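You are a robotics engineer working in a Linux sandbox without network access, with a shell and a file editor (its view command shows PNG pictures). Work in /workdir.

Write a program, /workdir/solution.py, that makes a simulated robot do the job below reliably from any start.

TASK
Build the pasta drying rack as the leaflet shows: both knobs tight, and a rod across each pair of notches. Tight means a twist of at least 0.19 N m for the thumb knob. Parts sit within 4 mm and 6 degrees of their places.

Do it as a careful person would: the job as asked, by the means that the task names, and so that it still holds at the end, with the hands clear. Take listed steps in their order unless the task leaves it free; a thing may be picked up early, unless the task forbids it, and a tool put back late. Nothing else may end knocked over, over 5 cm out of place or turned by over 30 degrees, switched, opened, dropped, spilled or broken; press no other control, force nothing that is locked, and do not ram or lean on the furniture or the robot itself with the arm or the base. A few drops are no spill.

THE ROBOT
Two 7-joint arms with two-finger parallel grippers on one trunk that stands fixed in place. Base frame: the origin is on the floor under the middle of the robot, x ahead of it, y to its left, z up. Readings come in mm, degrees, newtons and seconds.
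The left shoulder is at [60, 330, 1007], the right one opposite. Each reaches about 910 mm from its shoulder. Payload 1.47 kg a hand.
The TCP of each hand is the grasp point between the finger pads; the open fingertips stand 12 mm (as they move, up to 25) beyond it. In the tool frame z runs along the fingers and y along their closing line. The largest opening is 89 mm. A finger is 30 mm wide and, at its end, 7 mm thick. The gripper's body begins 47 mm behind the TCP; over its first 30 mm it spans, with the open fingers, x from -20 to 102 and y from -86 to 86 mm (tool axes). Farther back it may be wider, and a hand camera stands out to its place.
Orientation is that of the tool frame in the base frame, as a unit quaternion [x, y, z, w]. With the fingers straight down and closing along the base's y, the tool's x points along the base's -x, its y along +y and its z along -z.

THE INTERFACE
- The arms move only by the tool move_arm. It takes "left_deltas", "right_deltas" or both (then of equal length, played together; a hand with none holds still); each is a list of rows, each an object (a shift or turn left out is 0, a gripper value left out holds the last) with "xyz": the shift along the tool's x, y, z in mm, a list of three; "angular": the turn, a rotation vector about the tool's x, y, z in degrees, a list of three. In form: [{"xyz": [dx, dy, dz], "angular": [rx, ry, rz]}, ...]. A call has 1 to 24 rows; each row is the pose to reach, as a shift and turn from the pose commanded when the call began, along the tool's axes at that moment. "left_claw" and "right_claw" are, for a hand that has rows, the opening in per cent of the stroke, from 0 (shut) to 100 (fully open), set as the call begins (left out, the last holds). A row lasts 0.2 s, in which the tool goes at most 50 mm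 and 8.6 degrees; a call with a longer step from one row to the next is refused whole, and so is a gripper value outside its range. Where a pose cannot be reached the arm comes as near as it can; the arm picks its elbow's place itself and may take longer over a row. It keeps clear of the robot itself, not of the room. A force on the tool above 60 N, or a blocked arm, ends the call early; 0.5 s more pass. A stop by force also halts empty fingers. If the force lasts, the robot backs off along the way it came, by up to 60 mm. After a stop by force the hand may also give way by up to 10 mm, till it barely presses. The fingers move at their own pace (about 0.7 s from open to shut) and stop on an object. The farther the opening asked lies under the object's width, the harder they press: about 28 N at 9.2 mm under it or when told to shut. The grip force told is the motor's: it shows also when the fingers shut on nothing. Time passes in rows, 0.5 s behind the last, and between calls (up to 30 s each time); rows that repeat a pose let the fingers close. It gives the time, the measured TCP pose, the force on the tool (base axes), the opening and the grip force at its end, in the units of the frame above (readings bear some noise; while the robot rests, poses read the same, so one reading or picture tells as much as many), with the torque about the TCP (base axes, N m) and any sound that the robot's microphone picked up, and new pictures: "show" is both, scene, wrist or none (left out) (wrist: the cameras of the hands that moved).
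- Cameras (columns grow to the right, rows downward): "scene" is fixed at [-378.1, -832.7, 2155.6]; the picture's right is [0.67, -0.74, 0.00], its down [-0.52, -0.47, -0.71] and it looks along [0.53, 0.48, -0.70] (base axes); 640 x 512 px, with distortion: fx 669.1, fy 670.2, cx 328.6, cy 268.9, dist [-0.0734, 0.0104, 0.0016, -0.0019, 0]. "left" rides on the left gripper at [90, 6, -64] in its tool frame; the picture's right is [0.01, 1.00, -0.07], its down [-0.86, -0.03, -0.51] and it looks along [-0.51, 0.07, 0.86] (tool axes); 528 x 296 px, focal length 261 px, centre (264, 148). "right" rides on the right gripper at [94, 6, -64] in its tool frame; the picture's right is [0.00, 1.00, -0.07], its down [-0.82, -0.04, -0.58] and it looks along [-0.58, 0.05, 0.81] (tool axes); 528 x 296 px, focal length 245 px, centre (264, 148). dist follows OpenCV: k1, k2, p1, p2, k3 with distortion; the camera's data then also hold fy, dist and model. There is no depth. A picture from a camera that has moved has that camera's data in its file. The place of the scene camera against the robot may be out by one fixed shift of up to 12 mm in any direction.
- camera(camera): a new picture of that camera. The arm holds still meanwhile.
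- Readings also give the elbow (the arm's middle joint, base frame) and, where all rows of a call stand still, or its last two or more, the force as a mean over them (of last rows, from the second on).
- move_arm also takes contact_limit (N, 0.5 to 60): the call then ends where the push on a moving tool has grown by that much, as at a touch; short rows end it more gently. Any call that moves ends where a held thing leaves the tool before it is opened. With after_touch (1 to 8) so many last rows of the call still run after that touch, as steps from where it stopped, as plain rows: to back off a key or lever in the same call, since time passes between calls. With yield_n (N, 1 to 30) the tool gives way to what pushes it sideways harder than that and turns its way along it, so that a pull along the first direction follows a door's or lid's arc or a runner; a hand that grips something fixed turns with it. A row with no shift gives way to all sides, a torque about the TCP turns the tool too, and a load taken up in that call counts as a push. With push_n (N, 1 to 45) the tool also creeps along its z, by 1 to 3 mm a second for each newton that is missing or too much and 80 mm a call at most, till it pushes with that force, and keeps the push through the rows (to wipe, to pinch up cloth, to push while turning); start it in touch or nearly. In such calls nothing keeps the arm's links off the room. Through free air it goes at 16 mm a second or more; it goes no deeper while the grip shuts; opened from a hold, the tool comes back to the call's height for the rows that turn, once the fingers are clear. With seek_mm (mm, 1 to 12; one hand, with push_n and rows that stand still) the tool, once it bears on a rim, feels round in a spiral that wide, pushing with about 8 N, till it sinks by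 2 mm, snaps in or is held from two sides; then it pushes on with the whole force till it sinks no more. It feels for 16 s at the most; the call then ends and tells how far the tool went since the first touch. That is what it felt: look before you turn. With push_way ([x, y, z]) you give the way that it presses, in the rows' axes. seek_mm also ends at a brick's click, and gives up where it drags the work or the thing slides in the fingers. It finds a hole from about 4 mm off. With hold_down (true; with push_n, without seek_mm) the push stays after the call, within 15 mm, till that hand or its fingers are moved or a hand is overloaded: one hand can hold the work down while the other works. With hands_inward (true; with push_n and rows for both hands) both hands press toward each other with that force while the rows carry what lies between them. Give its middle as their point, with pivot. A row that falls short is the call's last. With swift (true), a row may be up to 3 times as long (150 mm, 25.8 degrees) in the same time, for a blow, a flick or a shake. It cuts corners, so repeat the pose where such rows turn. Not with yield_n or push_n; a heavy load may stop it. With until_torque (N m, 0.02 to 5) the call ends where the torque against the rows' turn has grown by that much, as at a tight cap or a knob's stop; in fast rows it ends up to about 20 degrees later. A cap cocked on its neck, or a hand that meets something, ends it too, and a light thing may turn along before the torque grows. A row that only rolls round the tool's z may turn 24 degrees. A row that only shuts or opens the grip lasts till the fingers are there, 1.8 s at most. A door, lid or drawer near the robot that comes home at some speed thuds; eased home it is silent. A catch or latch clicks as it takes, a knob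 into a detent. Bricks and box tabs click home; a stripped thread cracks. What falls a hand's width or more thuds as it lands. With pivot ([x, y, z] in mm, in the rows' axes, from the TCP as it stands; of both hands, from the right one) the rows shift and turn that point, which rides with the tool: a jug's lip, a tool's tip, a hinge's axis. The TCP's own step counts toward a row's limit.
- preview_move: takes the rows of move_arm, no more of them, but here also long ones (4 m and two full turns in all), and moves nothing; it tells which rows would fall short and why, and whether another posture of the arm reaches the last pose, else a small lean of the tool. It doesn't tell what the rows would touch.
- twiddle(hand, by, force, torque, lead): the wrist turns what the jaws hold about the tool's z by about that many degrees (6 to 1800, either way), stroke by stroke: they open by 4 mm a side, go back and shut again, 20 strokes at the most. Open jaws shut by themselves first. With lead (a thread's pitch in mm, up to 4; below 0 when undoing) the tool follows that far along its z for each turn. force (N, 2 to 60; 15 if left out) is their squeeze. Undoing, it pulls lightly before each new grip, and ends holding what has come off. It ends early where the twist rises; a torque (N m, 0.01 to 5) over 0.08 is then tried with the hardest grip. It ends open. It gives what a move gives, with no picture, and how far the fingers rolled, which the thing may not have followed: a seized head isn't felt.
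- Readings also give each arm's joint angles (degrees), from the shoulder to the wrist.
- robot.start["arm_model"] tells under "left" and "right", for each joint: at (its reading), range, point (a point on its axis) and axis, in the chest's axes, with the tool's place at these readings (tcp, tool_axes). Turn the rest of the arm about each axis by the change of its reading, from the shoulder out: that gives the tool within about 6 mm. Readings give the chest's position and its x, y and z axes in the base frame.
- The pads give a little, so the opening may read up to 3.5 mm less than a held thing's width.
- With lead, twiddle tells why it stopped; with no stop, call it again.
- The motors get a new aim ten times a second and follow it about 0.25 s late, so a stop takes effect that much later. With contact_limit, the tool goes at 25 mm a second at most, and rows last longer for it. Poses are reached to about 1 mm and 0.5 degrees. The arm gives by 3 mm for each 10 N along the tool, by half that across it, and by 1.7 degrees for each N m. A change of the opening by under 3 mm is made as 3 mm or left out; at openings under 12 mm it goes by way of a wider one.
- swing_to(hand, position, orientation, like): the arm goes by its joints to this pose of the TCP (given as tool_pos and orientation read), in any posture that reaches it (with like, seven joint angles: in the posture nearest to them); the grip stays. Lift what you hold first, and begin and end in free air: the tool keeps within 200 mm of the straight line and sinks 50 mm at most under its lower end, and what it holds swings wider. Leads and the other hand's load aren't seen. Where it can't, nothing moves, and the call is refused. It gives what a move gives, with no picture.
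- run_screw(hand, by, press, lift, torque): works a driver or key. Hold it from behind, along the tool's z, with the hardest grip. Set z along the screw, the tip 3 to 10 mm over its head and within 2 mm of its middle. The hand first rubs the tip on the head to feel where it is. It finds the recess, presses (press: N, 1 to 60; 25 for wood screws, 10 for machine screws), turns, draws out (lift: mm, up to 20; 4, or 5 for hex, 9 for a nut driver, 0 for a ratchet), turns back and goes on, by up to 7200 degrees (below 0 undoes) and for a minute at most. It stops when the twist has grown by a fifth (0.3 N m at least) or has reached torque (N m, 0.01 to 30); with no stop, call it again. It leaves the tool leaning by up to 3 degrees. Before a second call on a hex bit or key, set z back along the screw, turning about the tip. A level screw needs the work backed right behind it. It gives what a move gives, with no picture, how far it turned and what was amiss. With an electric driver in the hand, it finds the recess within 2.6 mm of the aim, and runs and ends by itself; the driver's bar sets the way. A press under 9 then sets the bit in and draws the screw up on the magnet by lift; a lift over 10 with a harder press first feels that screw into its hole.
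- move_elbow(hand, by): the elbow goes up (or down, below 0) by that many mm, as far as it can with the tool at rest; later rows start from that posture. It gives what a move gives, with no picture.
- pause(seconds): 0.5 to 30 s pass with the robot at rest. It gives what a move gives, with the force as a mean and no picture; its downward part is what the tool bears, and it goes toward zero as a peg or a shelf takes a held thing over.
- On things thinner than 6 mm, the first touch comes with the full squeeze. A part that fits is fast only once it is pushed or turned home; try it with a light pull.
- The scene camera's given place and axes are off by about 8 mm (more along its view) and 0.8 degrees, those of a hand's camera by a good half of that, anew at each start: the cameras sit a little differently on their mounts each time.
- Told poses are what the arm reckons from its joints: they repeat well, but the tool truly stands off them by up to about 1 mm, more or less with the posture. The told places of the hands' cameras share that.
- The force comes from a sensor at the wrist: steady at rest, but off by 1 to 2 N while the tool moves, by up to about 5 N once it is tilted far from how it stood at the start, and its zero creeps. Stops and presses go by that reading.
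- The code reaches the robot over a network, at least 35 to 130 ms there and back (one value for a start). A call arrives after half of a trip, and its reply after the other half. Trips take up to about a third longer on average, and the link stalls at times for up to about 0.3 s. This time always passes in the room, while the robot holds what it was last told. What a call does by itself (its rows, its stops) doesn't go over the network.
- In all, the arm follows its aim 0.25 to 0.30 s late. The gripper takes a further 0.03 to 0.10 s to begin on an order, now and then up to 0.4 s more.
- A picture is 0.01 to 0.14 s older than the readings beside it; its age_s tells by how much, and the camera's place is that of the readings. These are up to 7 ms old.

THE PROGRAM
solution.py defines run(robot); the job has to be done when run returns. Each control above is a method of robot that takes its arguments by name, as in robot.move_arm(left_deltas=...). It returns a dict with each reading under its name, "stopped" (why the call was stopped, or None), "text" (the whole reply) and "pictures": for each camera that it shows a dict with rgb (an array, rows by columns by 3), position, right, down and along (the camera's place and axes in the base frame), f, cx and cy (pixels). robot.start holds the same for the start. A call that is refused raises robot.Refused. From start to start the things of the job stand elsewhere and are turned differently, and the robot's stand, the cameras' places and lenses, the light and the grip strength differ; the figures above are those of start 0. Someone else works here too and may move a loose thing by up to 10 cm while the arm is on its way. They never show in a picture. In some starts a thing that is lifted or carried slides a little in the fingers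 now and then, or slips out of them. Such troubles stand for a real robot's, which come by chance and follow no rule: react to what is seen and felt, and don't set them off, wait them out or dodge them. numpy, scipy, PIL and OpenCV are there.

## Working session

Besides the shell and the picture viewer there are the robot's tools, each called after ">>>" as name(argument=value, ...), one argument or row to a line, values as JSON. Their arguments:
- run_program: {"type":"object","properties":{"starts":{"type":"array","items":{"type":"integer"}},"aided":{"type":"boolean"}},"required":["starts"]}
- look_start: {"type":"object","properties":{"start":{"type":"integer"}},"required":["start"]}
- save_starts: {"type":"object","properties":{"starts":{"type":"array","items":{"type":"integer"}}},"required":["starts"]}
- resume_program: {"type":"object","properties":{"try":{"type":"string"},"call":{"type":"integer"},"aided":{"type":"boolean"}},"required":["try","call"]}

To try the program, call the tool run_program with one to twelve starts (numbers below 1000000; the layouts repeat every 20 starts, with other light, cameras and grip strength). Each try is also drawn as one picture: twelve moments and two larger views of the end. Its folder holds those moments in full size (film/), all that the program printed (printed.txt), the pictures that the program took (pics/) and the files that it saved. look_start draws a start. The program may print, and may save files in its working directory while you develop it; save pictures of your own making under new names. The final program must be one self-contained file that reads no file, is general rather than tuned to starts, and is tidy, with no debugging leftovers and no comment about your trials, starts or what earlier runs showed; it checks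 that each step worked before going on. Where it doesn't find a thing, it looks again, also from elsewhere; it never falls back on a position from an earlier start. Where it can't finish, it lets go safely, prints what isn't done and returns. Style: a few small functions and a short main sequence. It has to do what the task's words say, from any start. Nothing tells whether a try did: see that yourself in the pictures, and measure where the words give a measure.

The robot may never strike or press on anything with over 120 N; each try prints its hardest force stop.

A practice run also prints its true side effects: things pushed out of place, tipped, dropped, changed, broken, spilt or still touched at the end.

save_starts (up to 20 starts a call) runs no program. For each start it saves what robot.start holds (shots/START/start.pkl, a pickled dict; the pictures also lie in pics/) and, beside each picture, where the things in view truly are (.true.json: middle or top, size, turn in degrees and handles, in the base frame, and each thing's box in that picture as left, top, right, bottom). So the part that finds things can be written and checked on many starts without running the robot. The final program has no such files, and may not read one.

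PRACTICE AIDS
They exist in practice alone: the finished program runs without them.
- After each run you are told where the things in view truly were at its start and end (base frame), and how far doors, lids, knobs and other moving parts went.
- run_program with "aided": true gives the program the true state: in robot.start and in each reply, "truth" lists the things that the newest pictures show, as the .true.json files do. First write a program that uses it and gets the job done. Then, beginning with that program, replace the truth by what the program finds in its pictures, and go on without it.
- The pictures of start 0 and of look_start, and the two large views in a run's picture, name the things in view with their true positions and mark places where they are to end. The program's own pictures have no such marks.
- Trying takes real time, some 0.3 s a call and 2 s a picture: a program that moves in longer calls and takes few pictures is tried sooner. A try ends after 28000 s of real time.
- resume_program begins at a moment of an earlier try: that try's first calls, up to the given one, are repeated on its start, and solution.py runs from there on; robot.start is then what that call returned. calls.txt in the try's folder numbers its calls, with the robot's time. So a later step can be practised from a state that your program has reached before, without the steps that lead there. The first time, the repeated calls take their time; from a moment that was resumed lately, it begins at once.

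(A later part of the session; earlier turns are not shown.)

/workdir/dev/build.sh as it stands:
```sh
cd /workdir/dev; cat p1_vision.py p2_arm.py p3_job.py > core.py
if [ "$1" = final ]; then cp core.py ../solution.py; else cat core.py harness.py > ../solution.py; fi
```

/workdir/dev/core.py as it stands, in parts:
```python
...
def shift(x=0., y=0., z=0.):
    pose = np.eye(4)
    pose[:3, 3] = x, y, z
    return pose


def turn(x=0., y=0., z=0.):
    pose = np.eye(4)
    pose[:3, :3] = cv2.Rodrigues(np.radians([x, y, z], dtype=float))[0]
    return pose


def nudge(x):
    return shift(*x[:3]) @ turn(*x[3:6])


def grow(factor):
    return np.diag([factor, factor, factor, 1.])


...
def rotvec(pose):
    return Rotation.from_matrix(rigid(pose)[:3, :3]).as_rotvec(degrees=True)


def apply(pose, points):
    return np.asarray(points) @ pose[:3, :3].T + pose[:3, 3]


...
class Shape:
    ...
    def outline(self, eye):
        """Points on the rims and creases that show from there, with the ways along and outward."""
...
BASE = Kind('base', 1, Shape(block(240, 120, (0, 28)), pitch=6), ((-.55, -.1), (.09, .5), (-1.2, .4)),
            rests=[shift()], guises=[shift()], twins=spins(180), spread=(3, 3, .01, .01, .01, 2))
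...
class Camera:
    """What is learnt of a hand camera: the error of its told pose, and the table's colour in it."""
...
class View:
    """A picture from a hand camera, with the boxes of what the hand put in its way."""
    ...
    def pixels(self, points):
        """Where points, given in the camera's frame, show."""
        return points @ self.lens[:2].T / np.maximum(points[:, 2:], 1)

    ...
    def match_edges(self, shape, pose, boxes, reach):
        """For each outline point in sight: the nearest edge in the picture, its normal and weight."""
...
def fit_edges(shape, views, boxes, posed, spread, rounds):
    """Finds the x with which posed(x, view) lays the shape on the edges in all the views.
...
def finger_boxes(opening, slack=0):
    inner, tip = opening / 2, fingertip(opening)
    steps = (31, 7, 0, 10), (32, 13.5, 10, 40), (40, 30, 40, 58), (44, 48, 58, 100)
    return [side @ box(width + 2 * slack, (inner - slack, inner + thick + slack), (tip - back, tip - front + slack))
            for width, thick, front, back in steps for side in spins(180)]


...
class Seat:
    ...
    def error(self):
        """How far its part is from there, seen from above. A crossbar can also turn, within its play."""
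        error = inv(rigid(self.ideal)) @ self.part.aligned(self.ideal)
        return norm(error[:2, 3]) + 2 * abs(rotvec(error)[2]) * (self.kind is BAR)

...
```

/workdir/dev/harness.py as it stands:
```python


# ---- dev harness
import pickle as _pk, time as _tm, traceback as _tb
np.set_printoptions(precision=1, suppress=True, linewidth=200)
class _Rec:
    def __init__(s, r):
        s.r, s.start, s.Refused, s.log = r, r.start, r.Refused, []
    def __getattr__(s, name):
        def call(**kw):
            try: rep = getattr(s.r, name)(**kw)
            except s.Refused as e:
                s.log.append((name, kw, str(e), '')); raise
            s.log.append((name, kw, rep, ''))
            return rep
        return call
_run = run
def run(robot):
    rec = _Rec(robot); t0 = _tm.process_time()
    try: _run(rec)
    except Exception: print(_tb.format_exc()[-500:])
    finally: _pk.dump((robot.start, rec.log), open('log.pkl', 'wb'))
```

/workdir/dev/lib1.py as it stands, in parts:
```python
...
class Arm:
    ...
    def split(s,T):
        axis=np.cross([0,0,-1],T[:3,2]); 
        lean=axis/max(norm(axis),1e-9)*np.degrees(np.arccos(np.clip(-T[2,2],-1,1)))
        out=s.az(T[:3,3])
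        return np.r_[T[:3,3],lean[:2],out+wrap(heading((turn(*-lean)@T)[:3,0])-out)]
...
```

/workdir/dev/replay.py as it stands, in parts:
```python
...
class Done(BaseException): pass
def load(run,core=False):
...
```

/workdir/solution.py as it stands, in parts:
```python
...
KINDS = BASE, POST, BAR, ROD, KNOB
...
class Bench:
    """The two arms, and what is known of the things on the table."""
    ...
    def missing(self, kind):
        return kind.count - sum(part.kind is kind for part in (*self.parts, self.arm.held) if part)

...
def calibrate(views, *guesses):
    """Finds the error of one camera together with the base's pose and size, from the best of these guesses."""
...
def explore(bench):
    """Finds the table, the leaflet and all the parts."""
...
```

>>> run_program(
  starts=[300,301,302,303,304,305,306,307,308,309],
)

```text
start 300: the program ran to its end; ended at 1526 s after 683 calls; force stops 0; side effects: none; picture: runs/041_start300/film.png
truly, at the start (base frame, mm): green marble base middle [663.0, -67.0, 750.0], turned -91.0 degrees; rack post middle [679.0, 317.0, 847.0], turned -89.0 degrees; notched crossbar middle [497.0, 232.0, 755.0], turned -86.0 degrees; rack post middle [688.0, 195.0, 847.0], turned -86.0 degrees; notched crossbar middle [556.0, 236.0, 755.0], turned -86.0 degrees; drying rod middle [556.0, -364.0, 760.0], turned -177.0 degrees; drying rod middle [595.0, -362.0, 760.0], turned -177.0 degrees; drying rod middle [635.0, -360.0, 760.0], turned -177.0 degrees; drying rod middle [675.0, -358.0, 760.0], turned -177.0 degrees; drying rod middle [713.0, -357.0, 760.0], turned 3.0 degrees; drying rod middle [753.0, -355.0, 760.0], turned 3.0 degrees; thumb knob middle [711.0, 348.0, 754.0], turned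 105.0 degrees; thumb knob middle [643.0, 353.0, 754.0], turned 165.0 degrees; purple drying mat middle [654.0, -359.0, 747.0], turned -87.0 degrees; checked napkin middle [631.0, 676.0, 759.0], its own corners [[607.0, 609.0, 736.0], [533.0, 704.0, 742.0], [583.0, 759.0, 736.0], [767.0, 636.0, 736.0]], 27% lying open
truly, at the end (base frame, mm): green marble base middle [663.0, -67.0, 750.0], turned -91.0 degrees; rack post middle [665.0, 25.0, 849.0], turned -90.0 degrees; notched crossbar middle [666.0, 25.0, 929.0], turned 179.0 degrees; rack post middle [662.0, -158.0, 849.0], turned -1.0 degrees; notched crossbar middle [662.0, -157.0, 929.0], turned 179.0 degrees; drying rod middle [563.0, -65.0, 934.0], turned -1.0 degrees; drying rod middle [595.0, -64.0, 934.0], turned -1.0 degrees; drying rod middle [627.0, -65.0, 934.0], turned -1.0 degrees; drying rod middle [700.0, -67.0, 934.0], turned -1.0 degrees; drying rod middle [733.0, -68.0, 934.0], turned -1.0 degrees; drying rod middle [765.0, -68.0, 934.0], turned -1.0 degrees; thumb knob middle [665.0, 25.0, 951.0], turned -107.0 degrees; thumb knob middle [662.0, -158.0, 951.0], turned 66.0 degrees
Setback: a crossbar is no longer where it was.
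Setback: a crossbar did not come up.
Setback: a knob is no longer where it was.
Setback: a knob is no longer where it was.
The rack is built.

start 301: the program ran to its end; ended at 1242 s after 548 calls; force stops 0; side effects: none; picture: runs/041_start301/film.png
truly, at the start (base frame, mm): green marble base middle [574.0, 107.0, 762.0], turned -33.0 degrees; rack post middle [680.0, 495.0, 864.0], turned 84.0 degrees; notched crossbar middle [479.0, 431.0, 767.0], turned -93.0 degrees; rack post middle [673.0, 367.0, 864.0], turned -93.0 degrees; notched crossbar middle [540.0, 427.0, 767.0], turned -93.0 degrees; drying rod middle [467.0, -222.0, 771.0], turned 165.0 degrees; drying rod middle [505.0, -233.0, 771.0], turned 165.0 degrees; drying rod middle [542.0, -243.0, 771.0], turned -15.0 degrees; drying rod middle [581.0, -253.0, 771.0], turned -15.0 degrees; drying rod middle [620.0, -264.0, 771.0], turned -15.0 degrees; drying rod middle [658.0, -275.0, 771.0], turned -15.0 degrees; thumb knob middle [660.0, 297.0, 766.0], turned -71.0 degrees; thumb knob middle [612.0, 319.0, 766.0], turned 30.0 degrees; purple drying mat middle [562.0, -248.0, 758.0], turned -105.0 degrees
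truly, at the end (base frame, mm): green marble base middle [574.0, 107.0, 762.0], turned -33.0 degrees; rack post middle [493.0, 160.0, 866.0], turned 57.0 degrees; notched crossbar middle [494.0, 160.0, 951.0], turned -124.0 degrees; rack post middle [654.0, 54.0, 866.0], turned -122.0 degrees; notched crossbar middle [654.0, 54.0, 951.0], turned -123.0 degrees; drying rod middle [553.0, 75.0, 956.0], turned 57.0 degrees; drying rod middle [633.0, 196.0, 956.0], turned 57.0 degrees; drying rod middle [534.0, 47.0, 956.0], turned -123.0 degrees; drying rod middle [614.0, 168.0, 956.0], turned 57.0 degrees; drying rod middle [516.0, 18.0, 956.0], turned -123.0 degrees; drying rod middle [595.0, 139.0, 956.0], turned 57.0 degrees; thumb knob middle [654.0, 54.0, 973.0], turned 164.0 degrees; thumb knob middle [493.0, 160.0, 973.0], turned -5.0 degrees
The rack is built.

start 302: the program ran to its end; ended at 1268 s after 537 calls; force stops 0; side effects: none; picture: runs/041_start302/film.png
truly, at the start (base frame, mm): green marble base middle [443.0, 119.0, 762.0], turned -100.0 degrees; rack post middle [453.0, 534.0, 862.0], turned 93.0 degrees; notched crossbar middle [263.0, 450.0, 767.0], turned -87.0 degrees; rack post middle [460.0, 408.0, 862.0], turned -87.0 degrees; notched crossbar middle [324.0, 454.0, 767.0], turned -87.0 degrees; drying rod middle [393.0, -296.0, 773.0], turned 36.0 degrees; drying rod middle [423.0, -275.0, 773.0], turned 36.0 degrees; drying rod middle [453.0, -253.0, 773.0], turned 36.0 degrees; drying rod middle [483.0, -232.0, 773.0], turned 36.0 degrees; drying rod middle [514.0, -210.0, 773.0], turned -144.0 degrees; drying rod middle [544.0, -189.0, 773.0], turned -144.0 degrees; thumb knob middle [399.0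, 342.0, 766.0], turned -126.0 degrees; thumb knob middle [509.0, 578.0, 761.0], turned 105.0 degrees; purple drying mat middle [469.0, -243.0, 759.0], turned -54.0 degrees; blue drying mat middle [368.0, 456.0, 760.0], turned -87.0 degrees; pasta rack leaflet middle [681.0, 266.0, 875.0], turned -90.0 degrees
truly, at the end (base frame, mm): green marble base middle [443.0, 119.0, 762.0], turned -100.0 degrees; rack post middle [460.0, 212.0, 864.0], turned 78.0 degrees; notched crossbar middle [461.0, 212.0, 947.0], turned 169.0 degrees; rack post middle [427.0, 27.0, 864.0], turned -100.0 degrees; notched crossbar middle [427.0, 27.0, 947.0], turned 170.0 degrees; drying rod middle [481.0, 113.0, 953.0], turned 170.0 degrees; drying rod middle [340.0, 140.0, 953.0], turned -10.0 degrees; drying rod middle [514.0, 107.0, 953.0], turned 170.0 degrees; drying rod middle [374.0, 133.0, 953.0], turned 169.0 degrees; drying rod middle [546.0, 102.0, 953.0], turned -10.0 degrees; drying rod middle [407.0, 126.0, 953.0], turned 170.0 degrees; thumb knob middle [427.0, 26.0, 969.0], turned -138.0 degrees; thumb knob middle [460.0, 213.0, 969.0], turned 108.0 degrees; blue drying mat middle [368.0, 456.0, 760.0], turned -87.0 degrees
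The rack is built.

start 303: the program ran to its end; ended at 1238 s after 561 calls; force stops 0; side effects: none; picture: runs/041_start303/film.png
truly, at the start (base frame, mm): green marble base middle [459.0, 46.0, 758.0], turned -134.0 degrees; rack post middle [520.0, 428.0, 852.0], turned 86.0 degrees; notched crossbar middle [330.0, 386.0, 763.0], turned -98.0 degrees; rack post middle [503.0, 311.0, 852.0], turned -98.0 degrees; notched crossbar middle [387.0, 378.0, 763.0], turned -98.0 degrees; drying rod middle [330.0, -283.0, 770.0], turned 175.0 degrees; drying rod middle [370.0, -287.0, 770.0], turned 175.0 degrees; drying rod middle [410.0, -291.0, 770.0], turned 175.0 degrees; drying rod middle [450.0, -294.0, 770.0], turned 175.0 degrees; drying rod middle [488.0, -298.0, 770.0], turned -5.0 degrees; drying rod middle [528.0, -302.0, 770.0], turned -5.0 degrees; thumb knob middle [473.0, 273.0, 762.0], turned -34.0 degrees; thumb knob middle [417.0, 258.0, 762.0], turned 15.0 degrees; purple drying mat middle [429.0, -292.0, 756.0], turned -95.0 degrees; blue drying mat middle [428.0, 372.0, 757.0], turned -98.0 degrees; pasta rack leaflet middle [725.0, 92.0, 885.0], turned -94.0 degrees
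truly, at the end (base frame, mm): green marble base middle [459.0, 46.0, 758.0], turned -134.0 degrees; rack post middle [521.0, 110.0, 854.0], turned 47.0 degrees; notched crossbar middle [521.0, 110.0, 932.0], turned 136.0 degrees; rack post middle [399.0, -18.0, 854.0], turned -134.0 degrees; notched crossbar middle [399.0, -18.0, 932.0], turned 136.0 degrees; drying rod middle [390.0, 114.0, 937.0], turned -44.0 degrees; drying rod middle [412.0, 92.0, 937.0], turned -44.0 degrees; drying rod middle [437.0, 72.0, 937.0], turned 137.0 degrees; drying rod middle [486.0, 21.0, 937.0], turned -44.0 degrees; drying rod middle [533.0, -21.0, 937.0], turned -43.0 degrees; drying rod middle [510.0, 0.0, 937.0], turned 136.0 degrees; thumb knob middle [521.0, 110.0, 953.0], turned 138.0 degrees; thumb knob middle [399.0, -18.0, 953.0], turned 117.0 degrees; blue drying mat middle [428.0, 372.0, 757.0], turned -98.0 degrees; purple drying mat middle [429.0, -292.0, 756.0], turned -95.0 degrees
The rack is built.

start 304: the program ran to its end; ended at 1206 s after 539 calls; force stops 0; side effects: none; picture: runs/041_start304/film.png
truly, at the start (base frame, mm): green marble base middle [410.0, 37.0, 753.0], turned 165.0 degrees; rack post middle [547.0, 420.0, 846.0], turned 85.0 degrees; notched crossbar middle [325.0, 458.0, 750.0], turned -97.0 degrees; rack post middle [537.0, 303.0, 846.0], turned -95.0 degrees; notched crossbar middle [418.0, 362.0, 758.0], turned -95.0 degrees; drying rod middle [319.0, -241.0, 763.0], turned 8.0 degrees; drying rod middle [358.0, -235.0, 763.0], turned 8.0 degrees; drying rod middle [399.0, -229.0, 763.0], turned -172.0 degrees; drying rod middle [438.0, -223.0, 763.0], turned -172.0 degrees; drying rod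 middle [477.0, -218.0, 763.0], turned -172.0 degrees; drying rod middle [517.0, -212.0, 763.0], turned -172.0 degrees; thumb knob middle [577.0, 218.0, 750.0], turned -149.0 degrees; thumb knob middle [366.0, 255.0, 757.0], turned -67.0 degrees; blue drying mat middle [459.0, 359.0, 751.0], turned -95.0 degrees; purple drying mat middle [418.0, -226.0, 750.0], turned -82.0 degrees; pasta rack leaflet middle [713.0, -11.0, 877.0], turned -94.0 degrees
truly, at the end (base frame, mm): green marble base middle [410.0, 37.0, 753.0], turned 165.0 degrees; rack post middle [325.0, 61.0, 848.0], turned 75.0 degrees; notched crossbar middle [325.0, 60.0, 925.0], turned 75.0 degrees; rack post middle [495.0, 15.0, 848.0], turned -104.0 degrees; notched crossbar middle [495.0, 14.0, 925.0], turned 75.0 degrees; drying rod middle [419.0, 72.0, 930.0], turned 75.0 degrees; drying rod middle [385.0, -56.0, 930.0], turned 75.0 degrees; drying rod middle [393.0, -26.0, 930.0], turned -105.0 degrees; drying rod middle [402.0, 3.0, 930.0], turned -105.0 degrees; drying rod middle [435.0, 132.0, 930.0], turned -105.0 degrees; drying rod middle [428.0, 101.0, 930.0], turned -105.0 degrees; thumb knob middle [495.0, 15.0, 946.0], turned -116.0 degrees; thumb knob middle [325.0, 61.0, 946.0], turned -101.0 degrees; blue drying mat middle [457.0, 360.0, 751.0], turned -95.0 degrees
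Setback: the fingers do not get round a crossbar.
The rack is built.

start 305: the program ran to its end; ended at 1218 s after 535 calls; force stops 0; side effects: none; picture: runs/041_start305/film.png
truly, at the start (base frame, mm): green marble base middle [414.0, 13.0, 744.0], turned -88.0 degrees; rack post middle [485.0, 380.0, 836.0], turned 93.0 degrees; notched crossbar middle [311.0, 302.0, 749.0], turned -87.0 degrees; rack post middle [492.0, 265.0, 836.0], turned -87.0 degrees; notched crossbar middle [367.0, 305.0, 749.0], turned -87.0 degrees; drying rod middle [331.0, -279.0, 754.0], turned 0.0 degrees; drying rod middle [372.0, -280.0, 754.0], turned 0.0 degrees; drying rod middle [415.0, -280.0, 754.0], turned 180.0 degrees; drying rod middle [456.0, -280.0, 754.0], turned 180.0 degrees; drying rod middle [497.0, -280.0, 754.0], turned 180.0 degrees; drying rod middle [538.0, -280.0, 754.0], turned 180.0 degrees; thumb knob middle [556.0, 281.0, 744.0], turned 90.0 degrees; thumb knob middle [521.0, 316.0, 748.0], turned -116.0 degrees; blue drying mat middle [407.0, 308.0, 742.0], turned -87.0 degrees; purple drying mat middle [435.0, -280.0, 741.0], turned -90.0 degrees; pasta rack leaflet middle [692.0, -69.0, 857.0], turned -92.0 degrees
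truly, at the end (base frame, mm): green marble base middle [414.0, 13.0, 744.0], turned -88.0 degrees; rack post middle [411.0, 100.0, 838.0], turned 92.0 degrees; notched crossbar middle [411.0, 100.0, 915.0], turned -179.0 degrees; rack post middle [417.0, -74.0, 838.0], turned -176.0 degrees; notched crossbar middle [417.0, -74.0, 915.0], turned -178.0 degrees; drying rod middle [348.0, 12.0, 920.0], turned -178.0 degrees; drying rod middle [379.0, 13.0, 920.0], turned -178.0 degrees; drying rod middle [317.0, 10.0, 920.0], turned 2.0 degrees; drying rod middle [480.0, 15.0, 920.0], turned 2.0 degrees; drying rod middle [510.0, 16.0, 920.0], turned 2.0 degrees; drying rod middle [449.0, 14.0, 920.0], turned 2.0 degrees; thumb knob middle [411.0, 100.0, 935.0], turned -13.0 degrees; thumb knob middle [417.0, -74.0, 935.0], turned -180.0 degrees; blue drying mat middle [407.0, 308.0, 742.0], turned -87.0 degrees
The rack is built.

start 306: the program ran to its end; ended at 1244 s after 521 calls; force stops 0; side effects: none; picture: runs/041_start306/film.png
truly, at the start (base frame, mm): green marble base middle [533.0, 104.0, 759.0], turned -173.0 degrees; rack post middle [598.0, 408.0, 849.0], turned 86.0 degrees; notched crossbar middle [420.0, 354.0, 764.0], turned -94.0 degrees; rack post middle [590.0, 295.0, 849.0], turned -94.0 degrees; notched crossbar middle [474.0, 350.0, 764.0], turned -94.0 degrees; drying rod middle [413.0, -322.0, 768.0], turned 11.0 degrees; drying rod middle [449.0, -315.0, 768.0], turned 11.0 degrees; drying rod middle [487.0, -308.0, 768.0], turned -169.0 degrees; drying rod middle [524.0, -301.0, 768.0], turned -169.0 degrees; drying rod middle [560.0, -294.0, 768.0], turned -169.0 degrees; drying rod middle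 [596.0, -288.0, 768.0], turned -169.0 degrees; thumb knob middle [663.0, 287.0, 755.0], turned 14.0 degrees; thumb knob middle [661.0, 242.0, 755.0], turned 102.0 degrees; blue drying mat middle [513.0, 348.0, 757.0], turned -94.0 degrees; purple drying mat middle [505.0, -305.0, 756.0], turned -79.0 degrees; pasta rack leaflet middle [823.0, 142.0, 885.0], turned -98.0 degrees
truly, at the end (base frame, mm): green marble base middle [533.0, 104.0, 759.0], turned -174.0 degrees; rack post middle [448.0, 95.0, 851.0], turned 96.0 degrees; notched crossbar middle [449.0, 95.0, 926.0], turned 96.0 degrees; rack post middle [618.0, 113.0, 851.0], turned -84.0 degrees; notched crossbar middle [618.0, 114.0, 926.0], turned 96.0 degrees; drying rod middle [530.0, 138.0, 930.0], turned 96.0 degrees; drying rod middle [543.0, 10.0, 930.0], turned 97.0 degrees; drying rod middle [527.0, 167.0, 930.0], turned 96.0 degrees; drying rod middle [541.0, 41.0, 930.0], turned -83.0 degrees; drying rod middle [523.0, 197.0, 930.0], turned 96.0 degrees; drying rod middle [537.0, 71.0, 930.0], turned -84.0 degrees; thumb knob middle [618.0, 113.0, 945.0], turned -155.0 degrees; thumb knob middle [448.0, 95.0, 945.0], turned -80.0 degrees
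The rack is built.

start 307: the program ran to its end; ended at 735 s after 527 calls; force stops 0; side effects: none; picture: runs/041_start307/film.png
truly, at the start (base frame, mm): green marble base middle [530.0, 6.0, 760.0], turned -3.0 degrees; rack post middle [647.0, 405.0, 862.0], turned 84.0 degrees; notched crossbar middle [443.0, 352.0, 766.0], turned -96.0 degrees; rack post middle [634.0, 278.0, 862.0], turned -96.0 degrees; notched crossbar middle [504.0, 345.0, 766.0], turned -96.0 degrees; drying rod middle [369.0, -211.0, 770.0], turned 165.0 degrees; drying rod middle [406.0, -221.0, 770.0], turned 165.0 degrees; drying rod middle [441.0, -230.0, 770.0], turned -15.0 degrees; drying rod middle [478.0, -240.0, 770.0], turned -15.0 degrees; drying rod middle [515.0, -250.0, 770.0], turned -15.0 degrees; drying rod middle [552.0, -260.0, 770.0], turned -15.0 degrees; thumb knob middle [701.0, 346.0, 760.0], turned 78.0 degrees; thumb knob middle [562.0, 251.0, 765.0], turned 70.0 degrees; purple drying mat middle [460.0, -235.0, 757.0], turned -105.0 degrees; blue drying mat middle [549.0, 340.0, 758.0], turned -96.0 degrees; pasta rack leaflet middle [787.0, 0.0, 869.0], turned -90.0 degrees
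truly, at the end (base frame, mm): green marble base middle [530.0, 6.0, 760.0], turned -3.0 degrees; rack post middle [647.0, 405.0, 862.0], turned 84.0 degrees; notched crossbar middle [443.0, 352.0, 766.0], turned -96.0 degrees; rack post middle [634.0, 278.0, 862.0], turned -96.0 degrees; notched crossbar middle [504.0, 345.0, 766.0], turned -96.0 degrees; drying rod middle [369.0, -211.0, 770.0], turned 165.0 degrees; drying rod middle [406.0, -221.0, 770.0], turned 165.0 degrees; drying rod middle [441.0, -230.0, 770.0], turned -15.0 degrees; drying rod middle [478.0, -240.0, 770.0], turned -15.0 degrees; drying rod middle [515.0, -250.0, 770.0], turned -15.0 degrees; drying rod middle [552.0, -260.0, 770.0], turned -15.0 degrees; thumb knob middle [701.0, 346.0, 760.0], turned 78.0 degrees; thumb knob middle [562.0, 251.0, 765.0], turned 70.0 degrees
Setback: the base does not show clearly.
Setback: the base does not show clearly.
Setback: the base does not show clearly.
Setback: the base does not show clearly.
Setback: the base does not show clearly.
Setback: the base does not show clearly.
Setback: the base does not show clearly.
Not done: the whole rack.

start 308: the program ran to its end; ended at 1391 s after 638 calls; force stops 0; side effects: none; picture: runs/041_start308/film.png
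truly, at the start (base frame, mm): green marble base middle [591.0, 118.0, 753.0], turned -170.0 degrees; rack post middle [639.0, 482.0, 852.0], turned 11.0 degrees; notched crossbar middle [455.0, 394.0, 758.0], turned -85.0 degrees; rack post middle [650.0, 359.0, 852.0], turned -85.0 degrees; notched crossbar middle [515.0, 399.0, 758.0], turned -85.0 degrees; drying rod middle [521.0, -283.0, 762.0], turned 18.0 degrees; drying rod middle [556.0, -271.0, 762.0], turned 18.0 degrees; drying rod middle [593.0, -259.0, 762.0], turned -162.0 degrees; drying rod middle [629.0, -247.0, 762.0], turned -162.0 degrees; drying rod middle [665.0, -236.0, 762.0], turned -162.0 degrees; drying rod middle [700.0, -224.0, 762.0], turned -162.0 degrees; thumb knob middle [746.0, 285.0, 749.0], turned -172.0 degrees; thumb knob middle [593.0, 289.0, 757.0], turned -143.0 degrees; purple drying mat middle [610.0, -253.0, 749.0], turned -72.0 degrees; blue drying mat middle [558.0, 402.0, 751.0], turned -85.0 degrees
truly, at the end (base frame, mm): green marble base middle [591.0, 118.0, 753.0], turned -170.0 degrees; rack post middle [499.0, 102.0, 854.0], turned -79.0 degrees; notched crossbar middle [499.0, 102.0, 935.0], turned 99.0 degrees; rack post middle [682.0, 134.0, 854.0], turned -79.0 degrees; notched crossbar middle [682.0, 134.0, 935.0], turned 99.0 degrees; drying rod middle [585.0, 155.0, 941.0], turned 100.0 degrees; drying rod middle [609.0, 17.0, 941.0], turned 100.0 degrees; drying rod middle [578.0, 187.0, 941.0], turned 100.0 degrees; drying rod middle [604.0, 49.0, 941.0], turned -80.0 degrees; drying rod middle [574.0, 219.0, 941.0], turned 100.0 degrees; drying rod middle [599.0, 81.0, 941.0], turned -80.0 degrees; thumb knob middle [499.0, 102.0, 957.0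], turned -112.0 degrees; thumb knob middle [682.0, 134.0, 957.0], turned 38.0 degrees
Setback: the left arm was stopped: stopped (left hand): the held thing left the tool; the commanded pose is now the measured one.
The rack is built.

start 309: the program ran to its end; ended at 1205 s after 547 calls; force stops 0; side effects: none; picture: runs/041_start309/film.png
truly, at the start (base frame, mm): green marble base middle [584.0, 55.0, 763.0], turned -57.0 degrees; rack post middle [683.0, 423.0, 862.0], turned 84.0 degrees; notched crossbar middle [483.0, 371.0, 768.0], turned -96.0 degrees; rack post middle [669.0, 298.0, 862.0], turned -96.0 degrees; notched crossbar middle [543.0, 364.0, 768.0], turned -96.0 degrees; drying rod middle [444.0, -232.0, 772.0], turned -5.0 degrees; drying rod middle [483.0, -235.0, 772.0], turned -5.0 degrees; drying rod middle [521.0, -238.0, 772.0], turned -5.0 degrees; drying rod middle [560.0, -241.0, 772.0], turned -5.0 degrees; drying rod middle [600.0, -244.0, 772.0], turned 175.0 degrees; drying rod middle [639.0, -248.0, 772.0], turned 175.0 degrees; thumb knob middle [708.0, 250.0, 767.0], turned 103.0 degrees; thumb knob middle [553.0, 220.0, 759.0], turned 77.0 degrees; blue drying mat middle [587.0, 359.0, 761.0], turned -96.0 degrees; purple drying mat middle [541.0, -240.0, 759.0], turned -95.0 degrees
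truly, at the end (base frame, mm): green marble base middle [584.0, 55.0, 763.0], turned -57.0 degrees; rack post middle [533.0, 133.0, 864.0], turned 34.0 degrees; notched crossbar middle [533.0, 134.0, 947.0], turned -147.0 degrees; rack post middle [636.0, -24.0, 864.0], turned -146.0 degrees; notched crossbar middle [636.0, -24.0, 947.0], turned -147.0 degrees; drying rod middle [497.0, -2.0, 952.0], turned 33.0 degrees; drying rod middle [525.0, 17.0, 952.0], turned -147.0 degrees; drying rod middle [553.0, 35.0, 952.0], turned -147.0 degrees; drying rod middle [615.0, 75.0, 952.0], turned 33.0 degrees; drying rod middle [644.0, 94.0, 952.0], turned 33.0 degrees; drying rod middle [672.0, 111.0, 952.0], turned 33.0 degrees; thumb knob middle [636.0, -24.0, 969.0], turned 121.0 degrees; thumb knob middle [533.0, 133.0, 969.0], turned 32.0 degrees
The rack is built.
```

```bash
cd /workdir/dev && cp ../solution.py final_041.py
sh build.sh && cat > only_explore.py <<'E'

def _run(robot):
    bench = Bench(robot)
    try: explore(bench)
    except Setback as s: print(s)
    print([bench.missing(k) for k in KINDS])
E
cat only_explore.py >> ../solution.py
```

```text
(no output)
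```

>>> run_program(
  starts=[307],
  aided=true,
)

```text
start 307: the program ran to its end; ended at 106 s after 81 calls; force stops 0; side effects: none; picture: runs/042_start307/film.png
truly, at the start (base frame, mm): green marble base middle [530.0, 6.0, 760.0], turned -3.0 degrees; rack post middle [647.0, 405.0, 862.0], turned 84.0 degrees; notched crossbar middle [443.0, 352.0, 766.0], turned -96.0 degrees; rack post middle [634.0, 278.0, 862.0], turned -96.0 degrees; notched crossbar middle [504.0, 345.0, 766.0], turned -96.0 degrees; drying rod middle [369.0, -211.0, 770.0], turned 165.0 degrees; drying rod middle [406.0, -221.0, 770.0], turned 165.0 degrees; drying rod middle [441.0, -230.0, 770.0], turned -15.0 degrees; drying rod middle [478.0, -240.0, 770.0], turned -15.0 degrees; drying rod middle [515.0, -250.0, 770.0], turned -15.0 degrees; drying rod middle [552.0, -260.0, 770.0], turned -15.0 degrees; thumb knob middle [701.0, 346.0, 760.0], turned 78.0 degrees; thumb knob middle [562.0, 251.0, 765.0], turned 70.0 degrees; purple drying mat middle [460.0, -235.0, 757.0], turned -105.0 degrees; blue drying mat middle [549.0, 340.0, 758.0], turned -96.0 degrees; pasta rack leaflet middle [787.0, 0.0, 869.0], turned -90.0 degrees
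truly, at the end (base frame, mm): green marble base middle [530.0, 6.0, 760.0], turned -3.0 degrees; rack post middle [647.0, 405.0, 862.0], turned 84.0 degrees; notched crossbar middle [443.0, 352.0, 766.0], turned -96.0 degrees; rack post middle [634.0, 278.0, 862.0], turned -96.0 degrees; notched crossbar middle [504.0, 345.0, 766.0], turned -96.0 degrees; drying rod middle [369.0, -211.0, 770.0], turned 165.0 degrees; drying rod middle [406.0, -221.0, 770.0], turned 165.0 degrees; drying rod middle [441.0, -230.0, 770.0], turned -15.0 degrees; drying rod middle [478.0, -240.0, 770.0], turned -15.0 degrees; drying rod middle [515.0, -250.0, 770.0], turned -15.0 degrees; drying rod middle [552.0, -260.0, 770.0], turned -15.0 degrees; thumb knob middle [701.0, 346.0, 760.0], turned 78.0 degrees; thumb knob middle [562.0, 251.0, 765.0], turned 70.0 degrees; pasta rack leaflet middle [787.0, 0.0, 869.0], turned -90.0 degrees; purple drying mat middle [460.0, -235.0, 757.0], turned -105.0 degrees; blue drying mat middle [549.0, 340.0, 758.0], turned -96.0 degrees
the base does not show clearly
[0, 0, 2, 6, 2]
```

```bash
cd /workdir/dev && cat > calib.py <<'E'
"""calib.py RUN [-c] [-p]: shares of every calibrate call"""
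import replay,sys,numpy as np,cv2,glob
def go(run,core,pic):
    M,R=replay.load(run,core); M.print=lambda *a:0; replay.lo=1e9
    fe=M.fit_edges; cal=M.calibrate; got=[]; out=[]; last=[]
    def fe2(*a):
        r=fe(*a); got.append(r); return r
    def cal2(views,*g):
        got.clear(); M.fit_edges=fe2
        try: return cal(views,*g)
        finally:
            M.fit_edges=fe; t=[t for t in R.truth if 'base' in t['name']]
            out.append(' '.join('%.2f'%r[1] for r in got[:6])+(' g%s'%np.array([(p[:2,3]-t[0]['centre'][:2]) for p in g[:3]]).round().astype(int).tolist() if t and pic else ''))
            last[:]=views,g,list(got)
            if len(out)==4: raise replay.Done()
    M.calibrate=cal2
    try: M.explore(M.Bench(R))
    except (replay.Done,M.Setback) as e: out.append(str(e))
    print(run,' | '.join(out),flush=True)
    if pic:
        views,g,got=last; k=int(np.argmax([r[1] for r in got])); x=got[k][0]; print(x)
        pose=g[k]@M.shift(*x[6:9])@M.turn(z=x[9])@M.grow(1+x[10]); ims=[]
        for v in views:
            im=np.uint8(v.image[...,::-1]).copy(); tc=np.linalg.inv(v.pose@M.nudge(x))@pose
            for p in v.pixels(M.apply(tc,M.BASE.shape.outline(np.linalg.inv(tc)[:3,3])[0])): cv2.circle(im,tuple(np.int32(p.round()).tolist()),1,(0,0,255),-1)
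            ims.append(im)
        while len(ims)%3: ims.append(im*0)
        cv2.imwrite('a.png',np.vstack([np.hstack(ims[i:i+3]) for i in range(0,len(ims),3)]))
if __name__=='__main__':
    for run in [a for a in sys.argv[1:] if a[0]!='-']:
        for d in sorted(glob.glob('../runs/'+run+'*')): go(d.split('/')[-1],'-c' in sys.argv,'-p' in sys.argv)
E
python3 calib.py 042 -p
```

```text
042_start307 0.91 0.93 0.93 g[[-18, 2], [0, -1], [2, -1]] | 0.92 g[[-1, 0]] | 0.82 0.82 0.82 g[[2, 4], [0, 4], [0, 2]] | 0.69 g[[-1, 0]] | 
[-2.3 -0.3  1.  -0.1  0.3 -0.  -0.  -1.2 -1.4  0.   0.  -1.2]
```

View /workdir/dev/a.png

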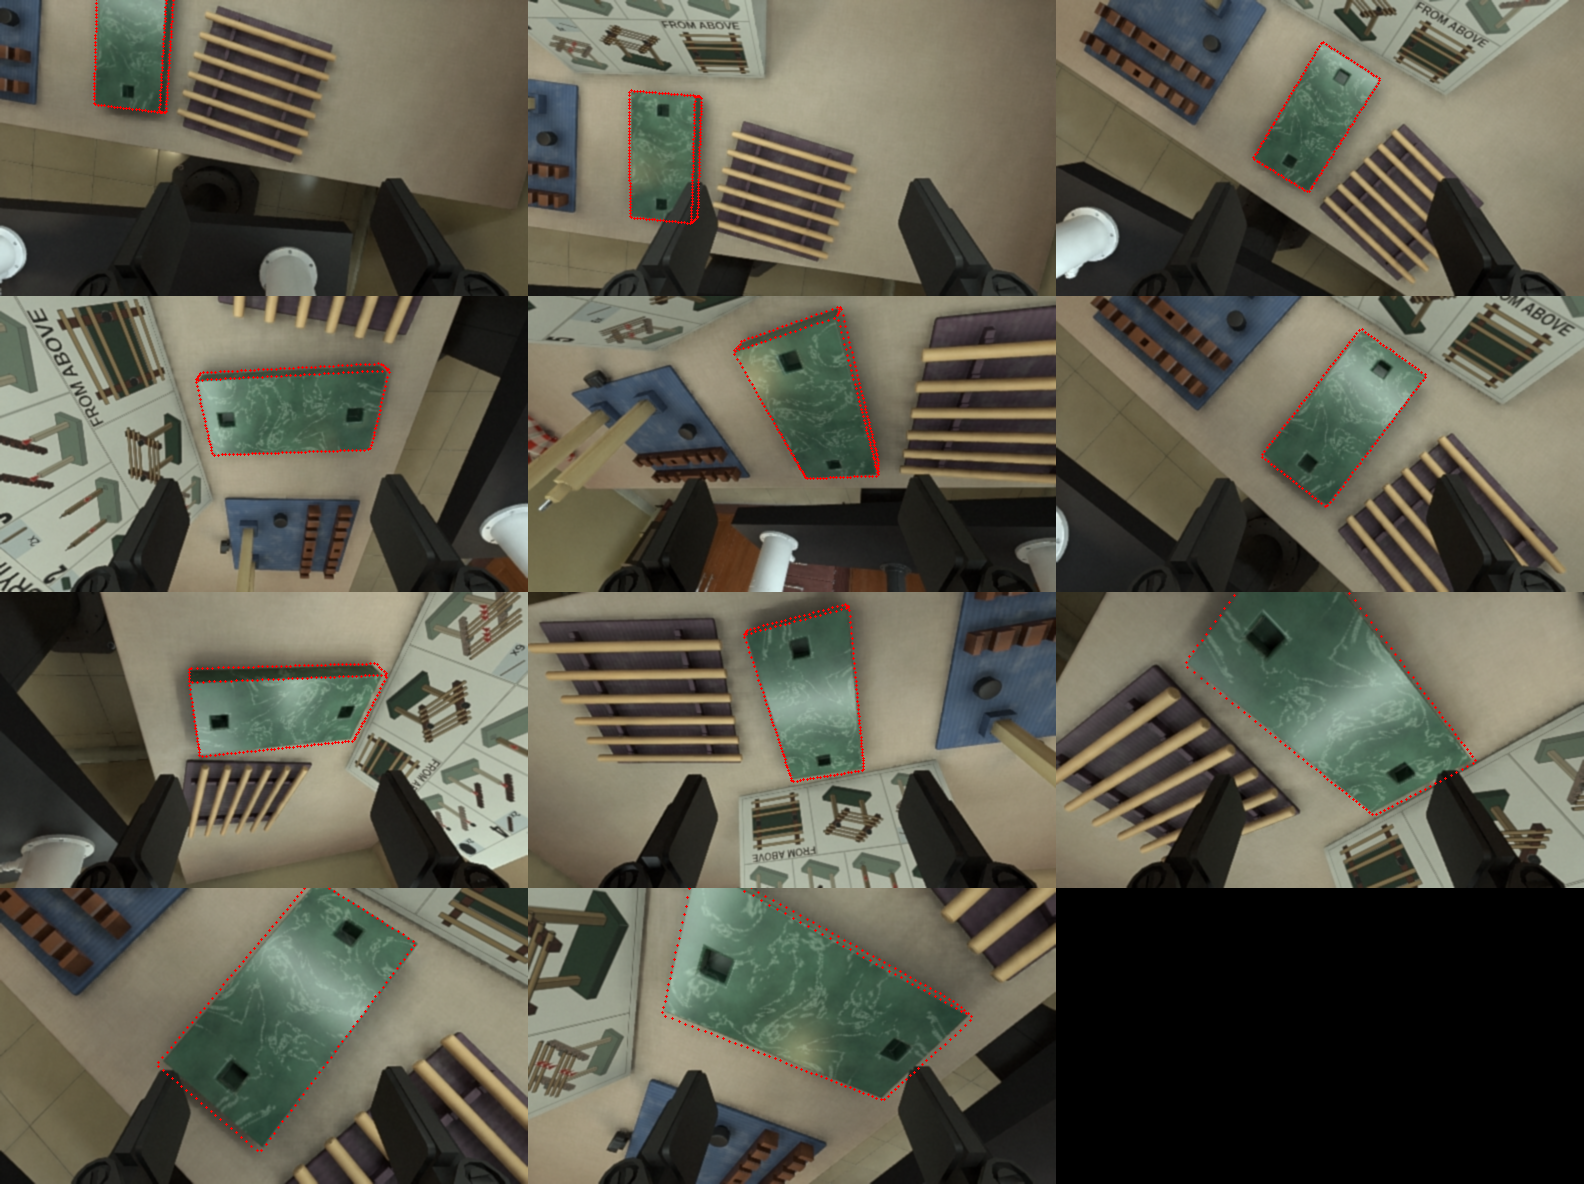

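```bash
cd /workdir/dev && cat > t20.py <<'E'
import replay,numpy as np,pickle,sys
from numpy.linalg import inv
np.set_printoptions(precision=2,suppress=True,linewidth=200)
M,R=replay.load('042_start307'); M.print=lambda *a:0; replay.lo=1e9
for s in ('left','right'): print({k:v for k,v in R.start['pictures'][s].items() if k in('f','fy','cx','cy','dist','model','age_s')})
fe=M.fit_edges; cal=M.calibrate
def cal2(views,*g):
    def fe2(shape,vs,boxes,posed,spread,rounds):
        x,sh,n=fe(shape,vs,boxes,posed,spread,rounds)
        per=[]
        for v in vs:
            m=v.match_edges(shape,posed(x,v),boxes,3)
            if m:
                r=((v.pixels(M.apply(inv(v.pose)@posed(x,v),m.points+m.outward*x[-1]))-m.edge)*m.normal).sum(1)
                per.append('%.2f/%.2f'%(np.mean(abs(r)<1),np.mean(m.weight>.3)))
        print(round(sh,2),x,'\n    ',' '.join(per)); return x,sh,n
    M.fit_edges=fe2
    try:
        p=cal(views,*g); print('=>',p[:3,3],np.linalg.norm(p[:3,0]),views[0].camera.error[:3,3],M.rotvec(views[0].camera.error)); return p
    finally: M.fit_edges=fe
M.calibrate=cal2
try: M.explore(M.Bench(R))
except M.Setback: pass
print([t for t in R.truth if 'base' in t['name']])
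E
python3 t20.py
```

```text
{'f': 246.4, 'cx': 264.0, 'cy': 148.0, 'age_s': 0.039}
{'f': 242.6, 'cx': 264.0, 'cy': 148.0, 'age_s': 0.044}
0.91 [-0.96  1.02 -5.53  0.34 -0.09 -0.4  17.79 -1.47  6.28 -3.06  0.14 -0.81] 
     0.85/1.00 1.00/1.00 1.00/1.00 0.85/1.00 0.96/1.00 0.85/1.00 0.78/1.00 0.94/1.00 0.86/1.00 0.98/1.00 0.99/1.00
0.93 [-1.09  0.9  -5.49  0.33 -0.08 -0.37  0.75 -1.1   5.9  -0.08  0.07 -0.76] 
     0.88/1.00 1.00/1.00 1.00/1.00 0.89/1.00 0.96/1.00 0.86/1.00 0.79/1.00 0.96/1.00 0.87/1.00 0.98/1.00 0.99/1.00
0.93 [-1.1   0.92 -5.49  0.33 -0.08 -0.37  3.06 -0.91  5.57 -0.08  0.01 -0.76] 
     0.89/1.00 1.00/1.00 1.00/1.00 0.91/1.00 0.96/1.00 0.85/1.00 0.78/1.00 0.96/1.00 0.87/1.00 0.98/1.00 0.99/1.00
=> [529.31   6.13 745.9 ] 1.0703852390505462 [-1.1   0.92 -5.49] [ 0.33 -0.08 -0.37]
0.92 [-0.95  0.62  0.59  0.08  0.11 -0.04 -0.16 -0.05 -0.09  0.02 -0.   -0.73] 
     0.89/1.00 1.00/1.00 1.00/1.00 0.90/1.00 0.98/1.00 0.86/1.00 0.81/1.00 0.96/1.00 0.87/1.00 0.98/1.00 0.99/1.00 0.94/1.00 0.87/1.00 0.80/0.97
=> [529.49   6.17 745.8 ] 1.0689768982308656 [-2.04  1.55 -4.89] [ 0.41  0.03 -0.41]
0.82 [ 0.73 -2.19 -0.08 -0.24  0.05 -0.94  2.42  2.09 -0.93 -0.08  0.07 -0.99] 
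     1.00/1.00 0.99/1.00 0.85/1.00 0.90/1.00 0.90/0.94 0.51/0.98 0.68/0.99 0.52/0.96
0.82 [ 0.7  -2.23 -0.1  -0.25  0.05 -0.93 -0.17  1.83 -0.88  2.92  0.01 -1.  ] 
     1.00/1.00 0.99/1.00 0.83/1.00 0.90/1.00 0.91/0.94 0.52/0.98 0.67/0.99 0.51/0.96
0.82 [ 0.69 -2.23 -0.12 -0.25  0.06 -0.93  0.08 -0.46 -0.83  2.92 -0.05 -1.01] 
     1.00/1.00 0.99/1.00 0.83/1.00 0.90/1.00 0.90/0.94 0.53/0.98 0.67/0.99 0.52/0.96
=> [529.97   8.03 744.96] 1.076658462312015 [ 0.69 -2.23 -0.12] [-0.25  0.06 -0.93]
0.69 [-2.34 -0.26  0.96 -0.06  0.26 -0.01 -0.   -1.25 -1.36  0.03  0.01 -1.19] 
     1.00/1.00 0.99/1.00 0.80/1.00 0.81/1.00 0.48/0.94 0.65/0.99 0.75/0.99 0.69/0.95 0.51/0.97 0.27/0.82 0.60/0.85
[{'name': 'green marble base', 'centre': [530.0, 6.0, 760.0], 'size': [256.0, 128.0, 30.0], 'yaw': -3.0, 'tilt': 0, 'foot_top_z': [745.0, 775.0]}]
```

```bash
cd /workdir/dev && (timeout 560 python3 calib.py 040 027 > r1.txt 2>&1 &  timeout 560 python3 calib.py 034 025 > r2.txt 2>&1; wait); cat r1.txt r2.txt | awk '{print substr($1,10), $5,$7,$11,$13}' | paste - - - -
```

```text
261 | | | |	262 | | | |	263 | | | |	264 | | | |
265 | | | |	266 | | | |	268 | | | |	269 | | | |
270 | | | |	271 | | | |	282 | | | |	283 | | | |
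244 | | | |	245 | | | |	246 | | | |	248 | | | |
249 | | | |	250 | | | |	251 | | | |	254 | | | |
256 | | | |	257 | | | |	258 | | | |	259 | | | |
280 | | | |	281 | | | |	282 | | | |	283 | | | |
285 | | | |	287 | | | |	288 | | | |	289 | | | |
292 | | | |	293 | | | |	295 | | | |	296 | | | |
209 | | | |	220 | | | |	221 | | | |	224 | | | |
```

```bash
cd /workdir/dev && cat > t21.py <<'E'
import replay,numpy as np,pickle,sys,cv2
from numpy.linalg import inv
from core import *
np.set_printoptions(precision=2,suppress=True,linewidth=200)
st,L=pickle.load(open('../runs/042_start307/log.pkl','rb'))
cam=Camera(); views=[]; J=[]
for i,(n,kw,rep,_) in enumerate(L):
    if n=='camera' and kw['camera']=='right':
        p=L[i-1][2]; pose=shift(*p['right_tool_pos']); pose[:3,:3]=Rotation.from_quat(p['right_orientation']).as_matrix()
        v=View(rep['pictures']['right'],cam,[pose@b for b in finger_boxes(88.9,1.5)[:6]]); views.append(v); J.append((p['right_joint angles'],(inv(pose)@v.told)[:3,3],rep['pictures']['right']['age_s']))
base=shift(529.6,6.1,745.3)@turn(z=-3.06)@grow(1.068)
x,sh,n=fit_edges(BASE.shape,views,[],lambda x,v:v.pose@inv(v.pose@nudge(x))@base,(4,4,7,.6,.6,.6),9); print(sh,x); cam.error=nudge(x)
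for v,j in zip(views,J):
    x,sh,n=fit_edges(BASE.shape,[v],[],lambda x,v:v.pose@inv(v.pose@nudge(x))@base,(2,2,2,.01,.01,.3),6); print(round(sh,2),x[[0,1,2,5,6]],np.round(j[0]).astype(int),j[2])
ims=[]
for v in views[-3:-1]:
    im=cv2.resize(np.uint8(v.image[...,::-1]),None,fx=2,fy=2,interpolation=cv2.INTER_CUBIC); tc=inv(v.pose)@base
    for p in v.pixels(apply(tc,BASE.shape.outline(inv(tc)[:3,3])[0])): cv2.circle(im,tuple(np.int32((p*2+.5).round()).tolist()),1,(0,0,255),-1)
    ims.append(im[:,230:880])
cv2.imwrite('a.png',np.hstack(ims))
E
python3 t21.py
```

```text
0.6491340602950609 [-1.88 -0.34  0.55 -0.2   0.41 -0.84 -0.74]
1.0 [ 1.01 -0.6  -2.18  0.11 -0.49] [ 12 -57   1 140  -4  69   8] 0.04
1.0 [ 0.41 -0.44 -1.33 -0.13 -0.37] [  8 -14  -2 112  -2  54   5] 0.034
0.96 [ 1.53 -0.45 -2.8  -0.01 -0.24] [ 34 -10   0 109  -2  54   4] 0.034
0.97 [-0.67 -2.78 -2.96 -0.12 -0.27] [ 29  13  -2  90   0  77 121] 0.025
0.88 [ 2.48 -1.21 -1.15  0.06 -0.2 ] [16 35  2 66 16 80 37] 0.039
0.9 [-0.64  0.24 -2.56 -0.21 -0.28] [ 38 -25   1 146  -5  19   8] 0.05
0.99 [ 2.07  1.05 -3.57  0.14 -0.66] [ 55  29   2  77 -20  77 -32] 0.039
0.79 [-1.44  1.36 -2.37 -0.01 -0.2 ] [  36    6    6   99   -1   75 -123] 0.035
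0.91 [ 0.29  1.36 -2.67 -0.19 -0.19] [ 36  21   3 100  -1  60 -97] 0.049
0.82 [-3.14  0.88 -2.31 -0.55 -0.12] [ 43  -2  -4 157   8 -20  -5] 0.026
0.92 [ 1.57 -0.13 -3.23 -0.36 -0.2 ] [33 25  0 94  0 61 97] 0.046
```

View /workdir/dev/a.png

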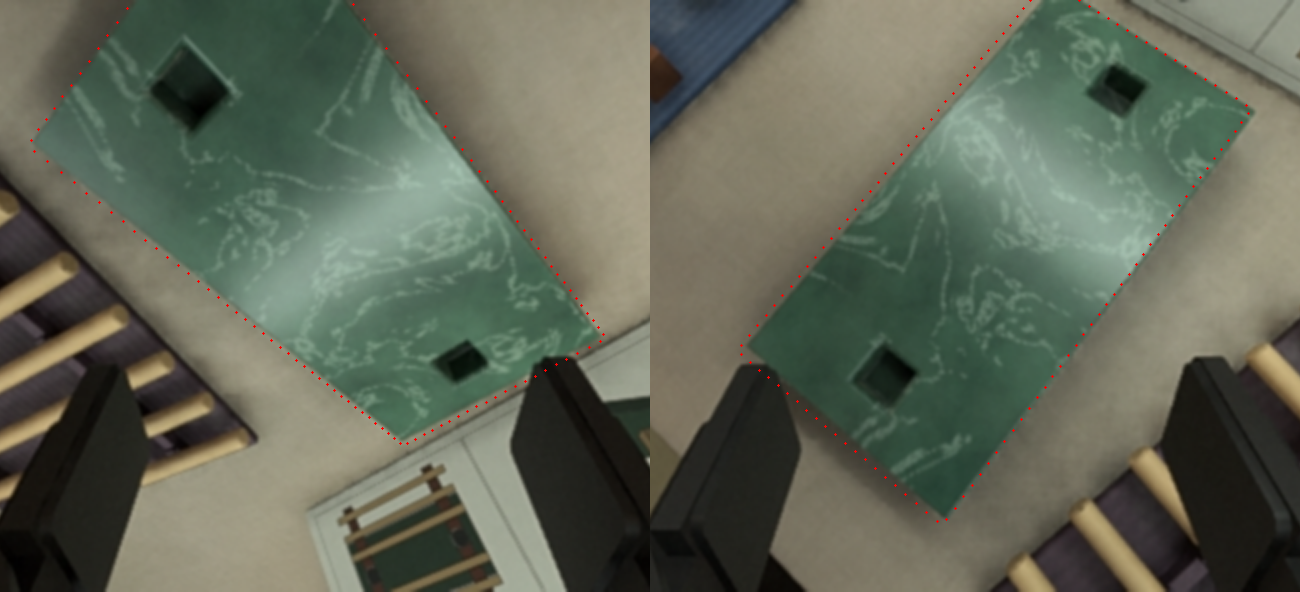

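```bash
cd /workdir/dev && cat r1.txt r2.txt | tr -d '|' | awk '{print substr($1,10), $3,$5,$7,$9}' | sed 's/ 0\./ ./g' | paste - - - - -
```

```text
261 .90 .91 .91 .91	262 .91 .91 .91 .92	263 .92 .93 .94 .94	264 .93 .93 .94 .93	265 .95 .92 .91 .89
266 .95 .95 .93 .92	268 .90 .90 .96 .94	269 .93 .93 .88 .88	270 .93 .92 .96 .94	271 .92 .89 .90 .85
282 .91 .91 .87 .89	283 .95 .95 .90 .91	244 .92 .93 .95 .94	245 .95 .93 .89 .87	246 .94 .94 .90 .87
248 .94 .93 .92 .89	249 .90 .90 .91 .92	250 .64 .94 .96 .95	251 .87 .86 .92 .90	254 .89 .90 .92 .92
256 .95 .94 .92 .91	257 .97 .96 .91 .91	258 .92 .91 .94 .93	259 .94 .94 .98 .95	280 .94 .94 .94 .91
281 .91 .91 .94 .93	282 .66 .91 .88 .90	283 .94 .96 .90 .90	285 .97 .95 .93 .93	287 .95 .95 .95 .93
288 .92 .93 .84 .81	289 .93 .93 .94 .93	292 .93 .93 .97 .97	293 .95 .95 .95 .95	295 .97 .94 .91 .91
296 .94 .92 .89 .86	209 .91 .93 .94 .93	220 .92 .92 .88 .84	221 .94 .94 .88 .88	224 .94 .93 .89 .87
```

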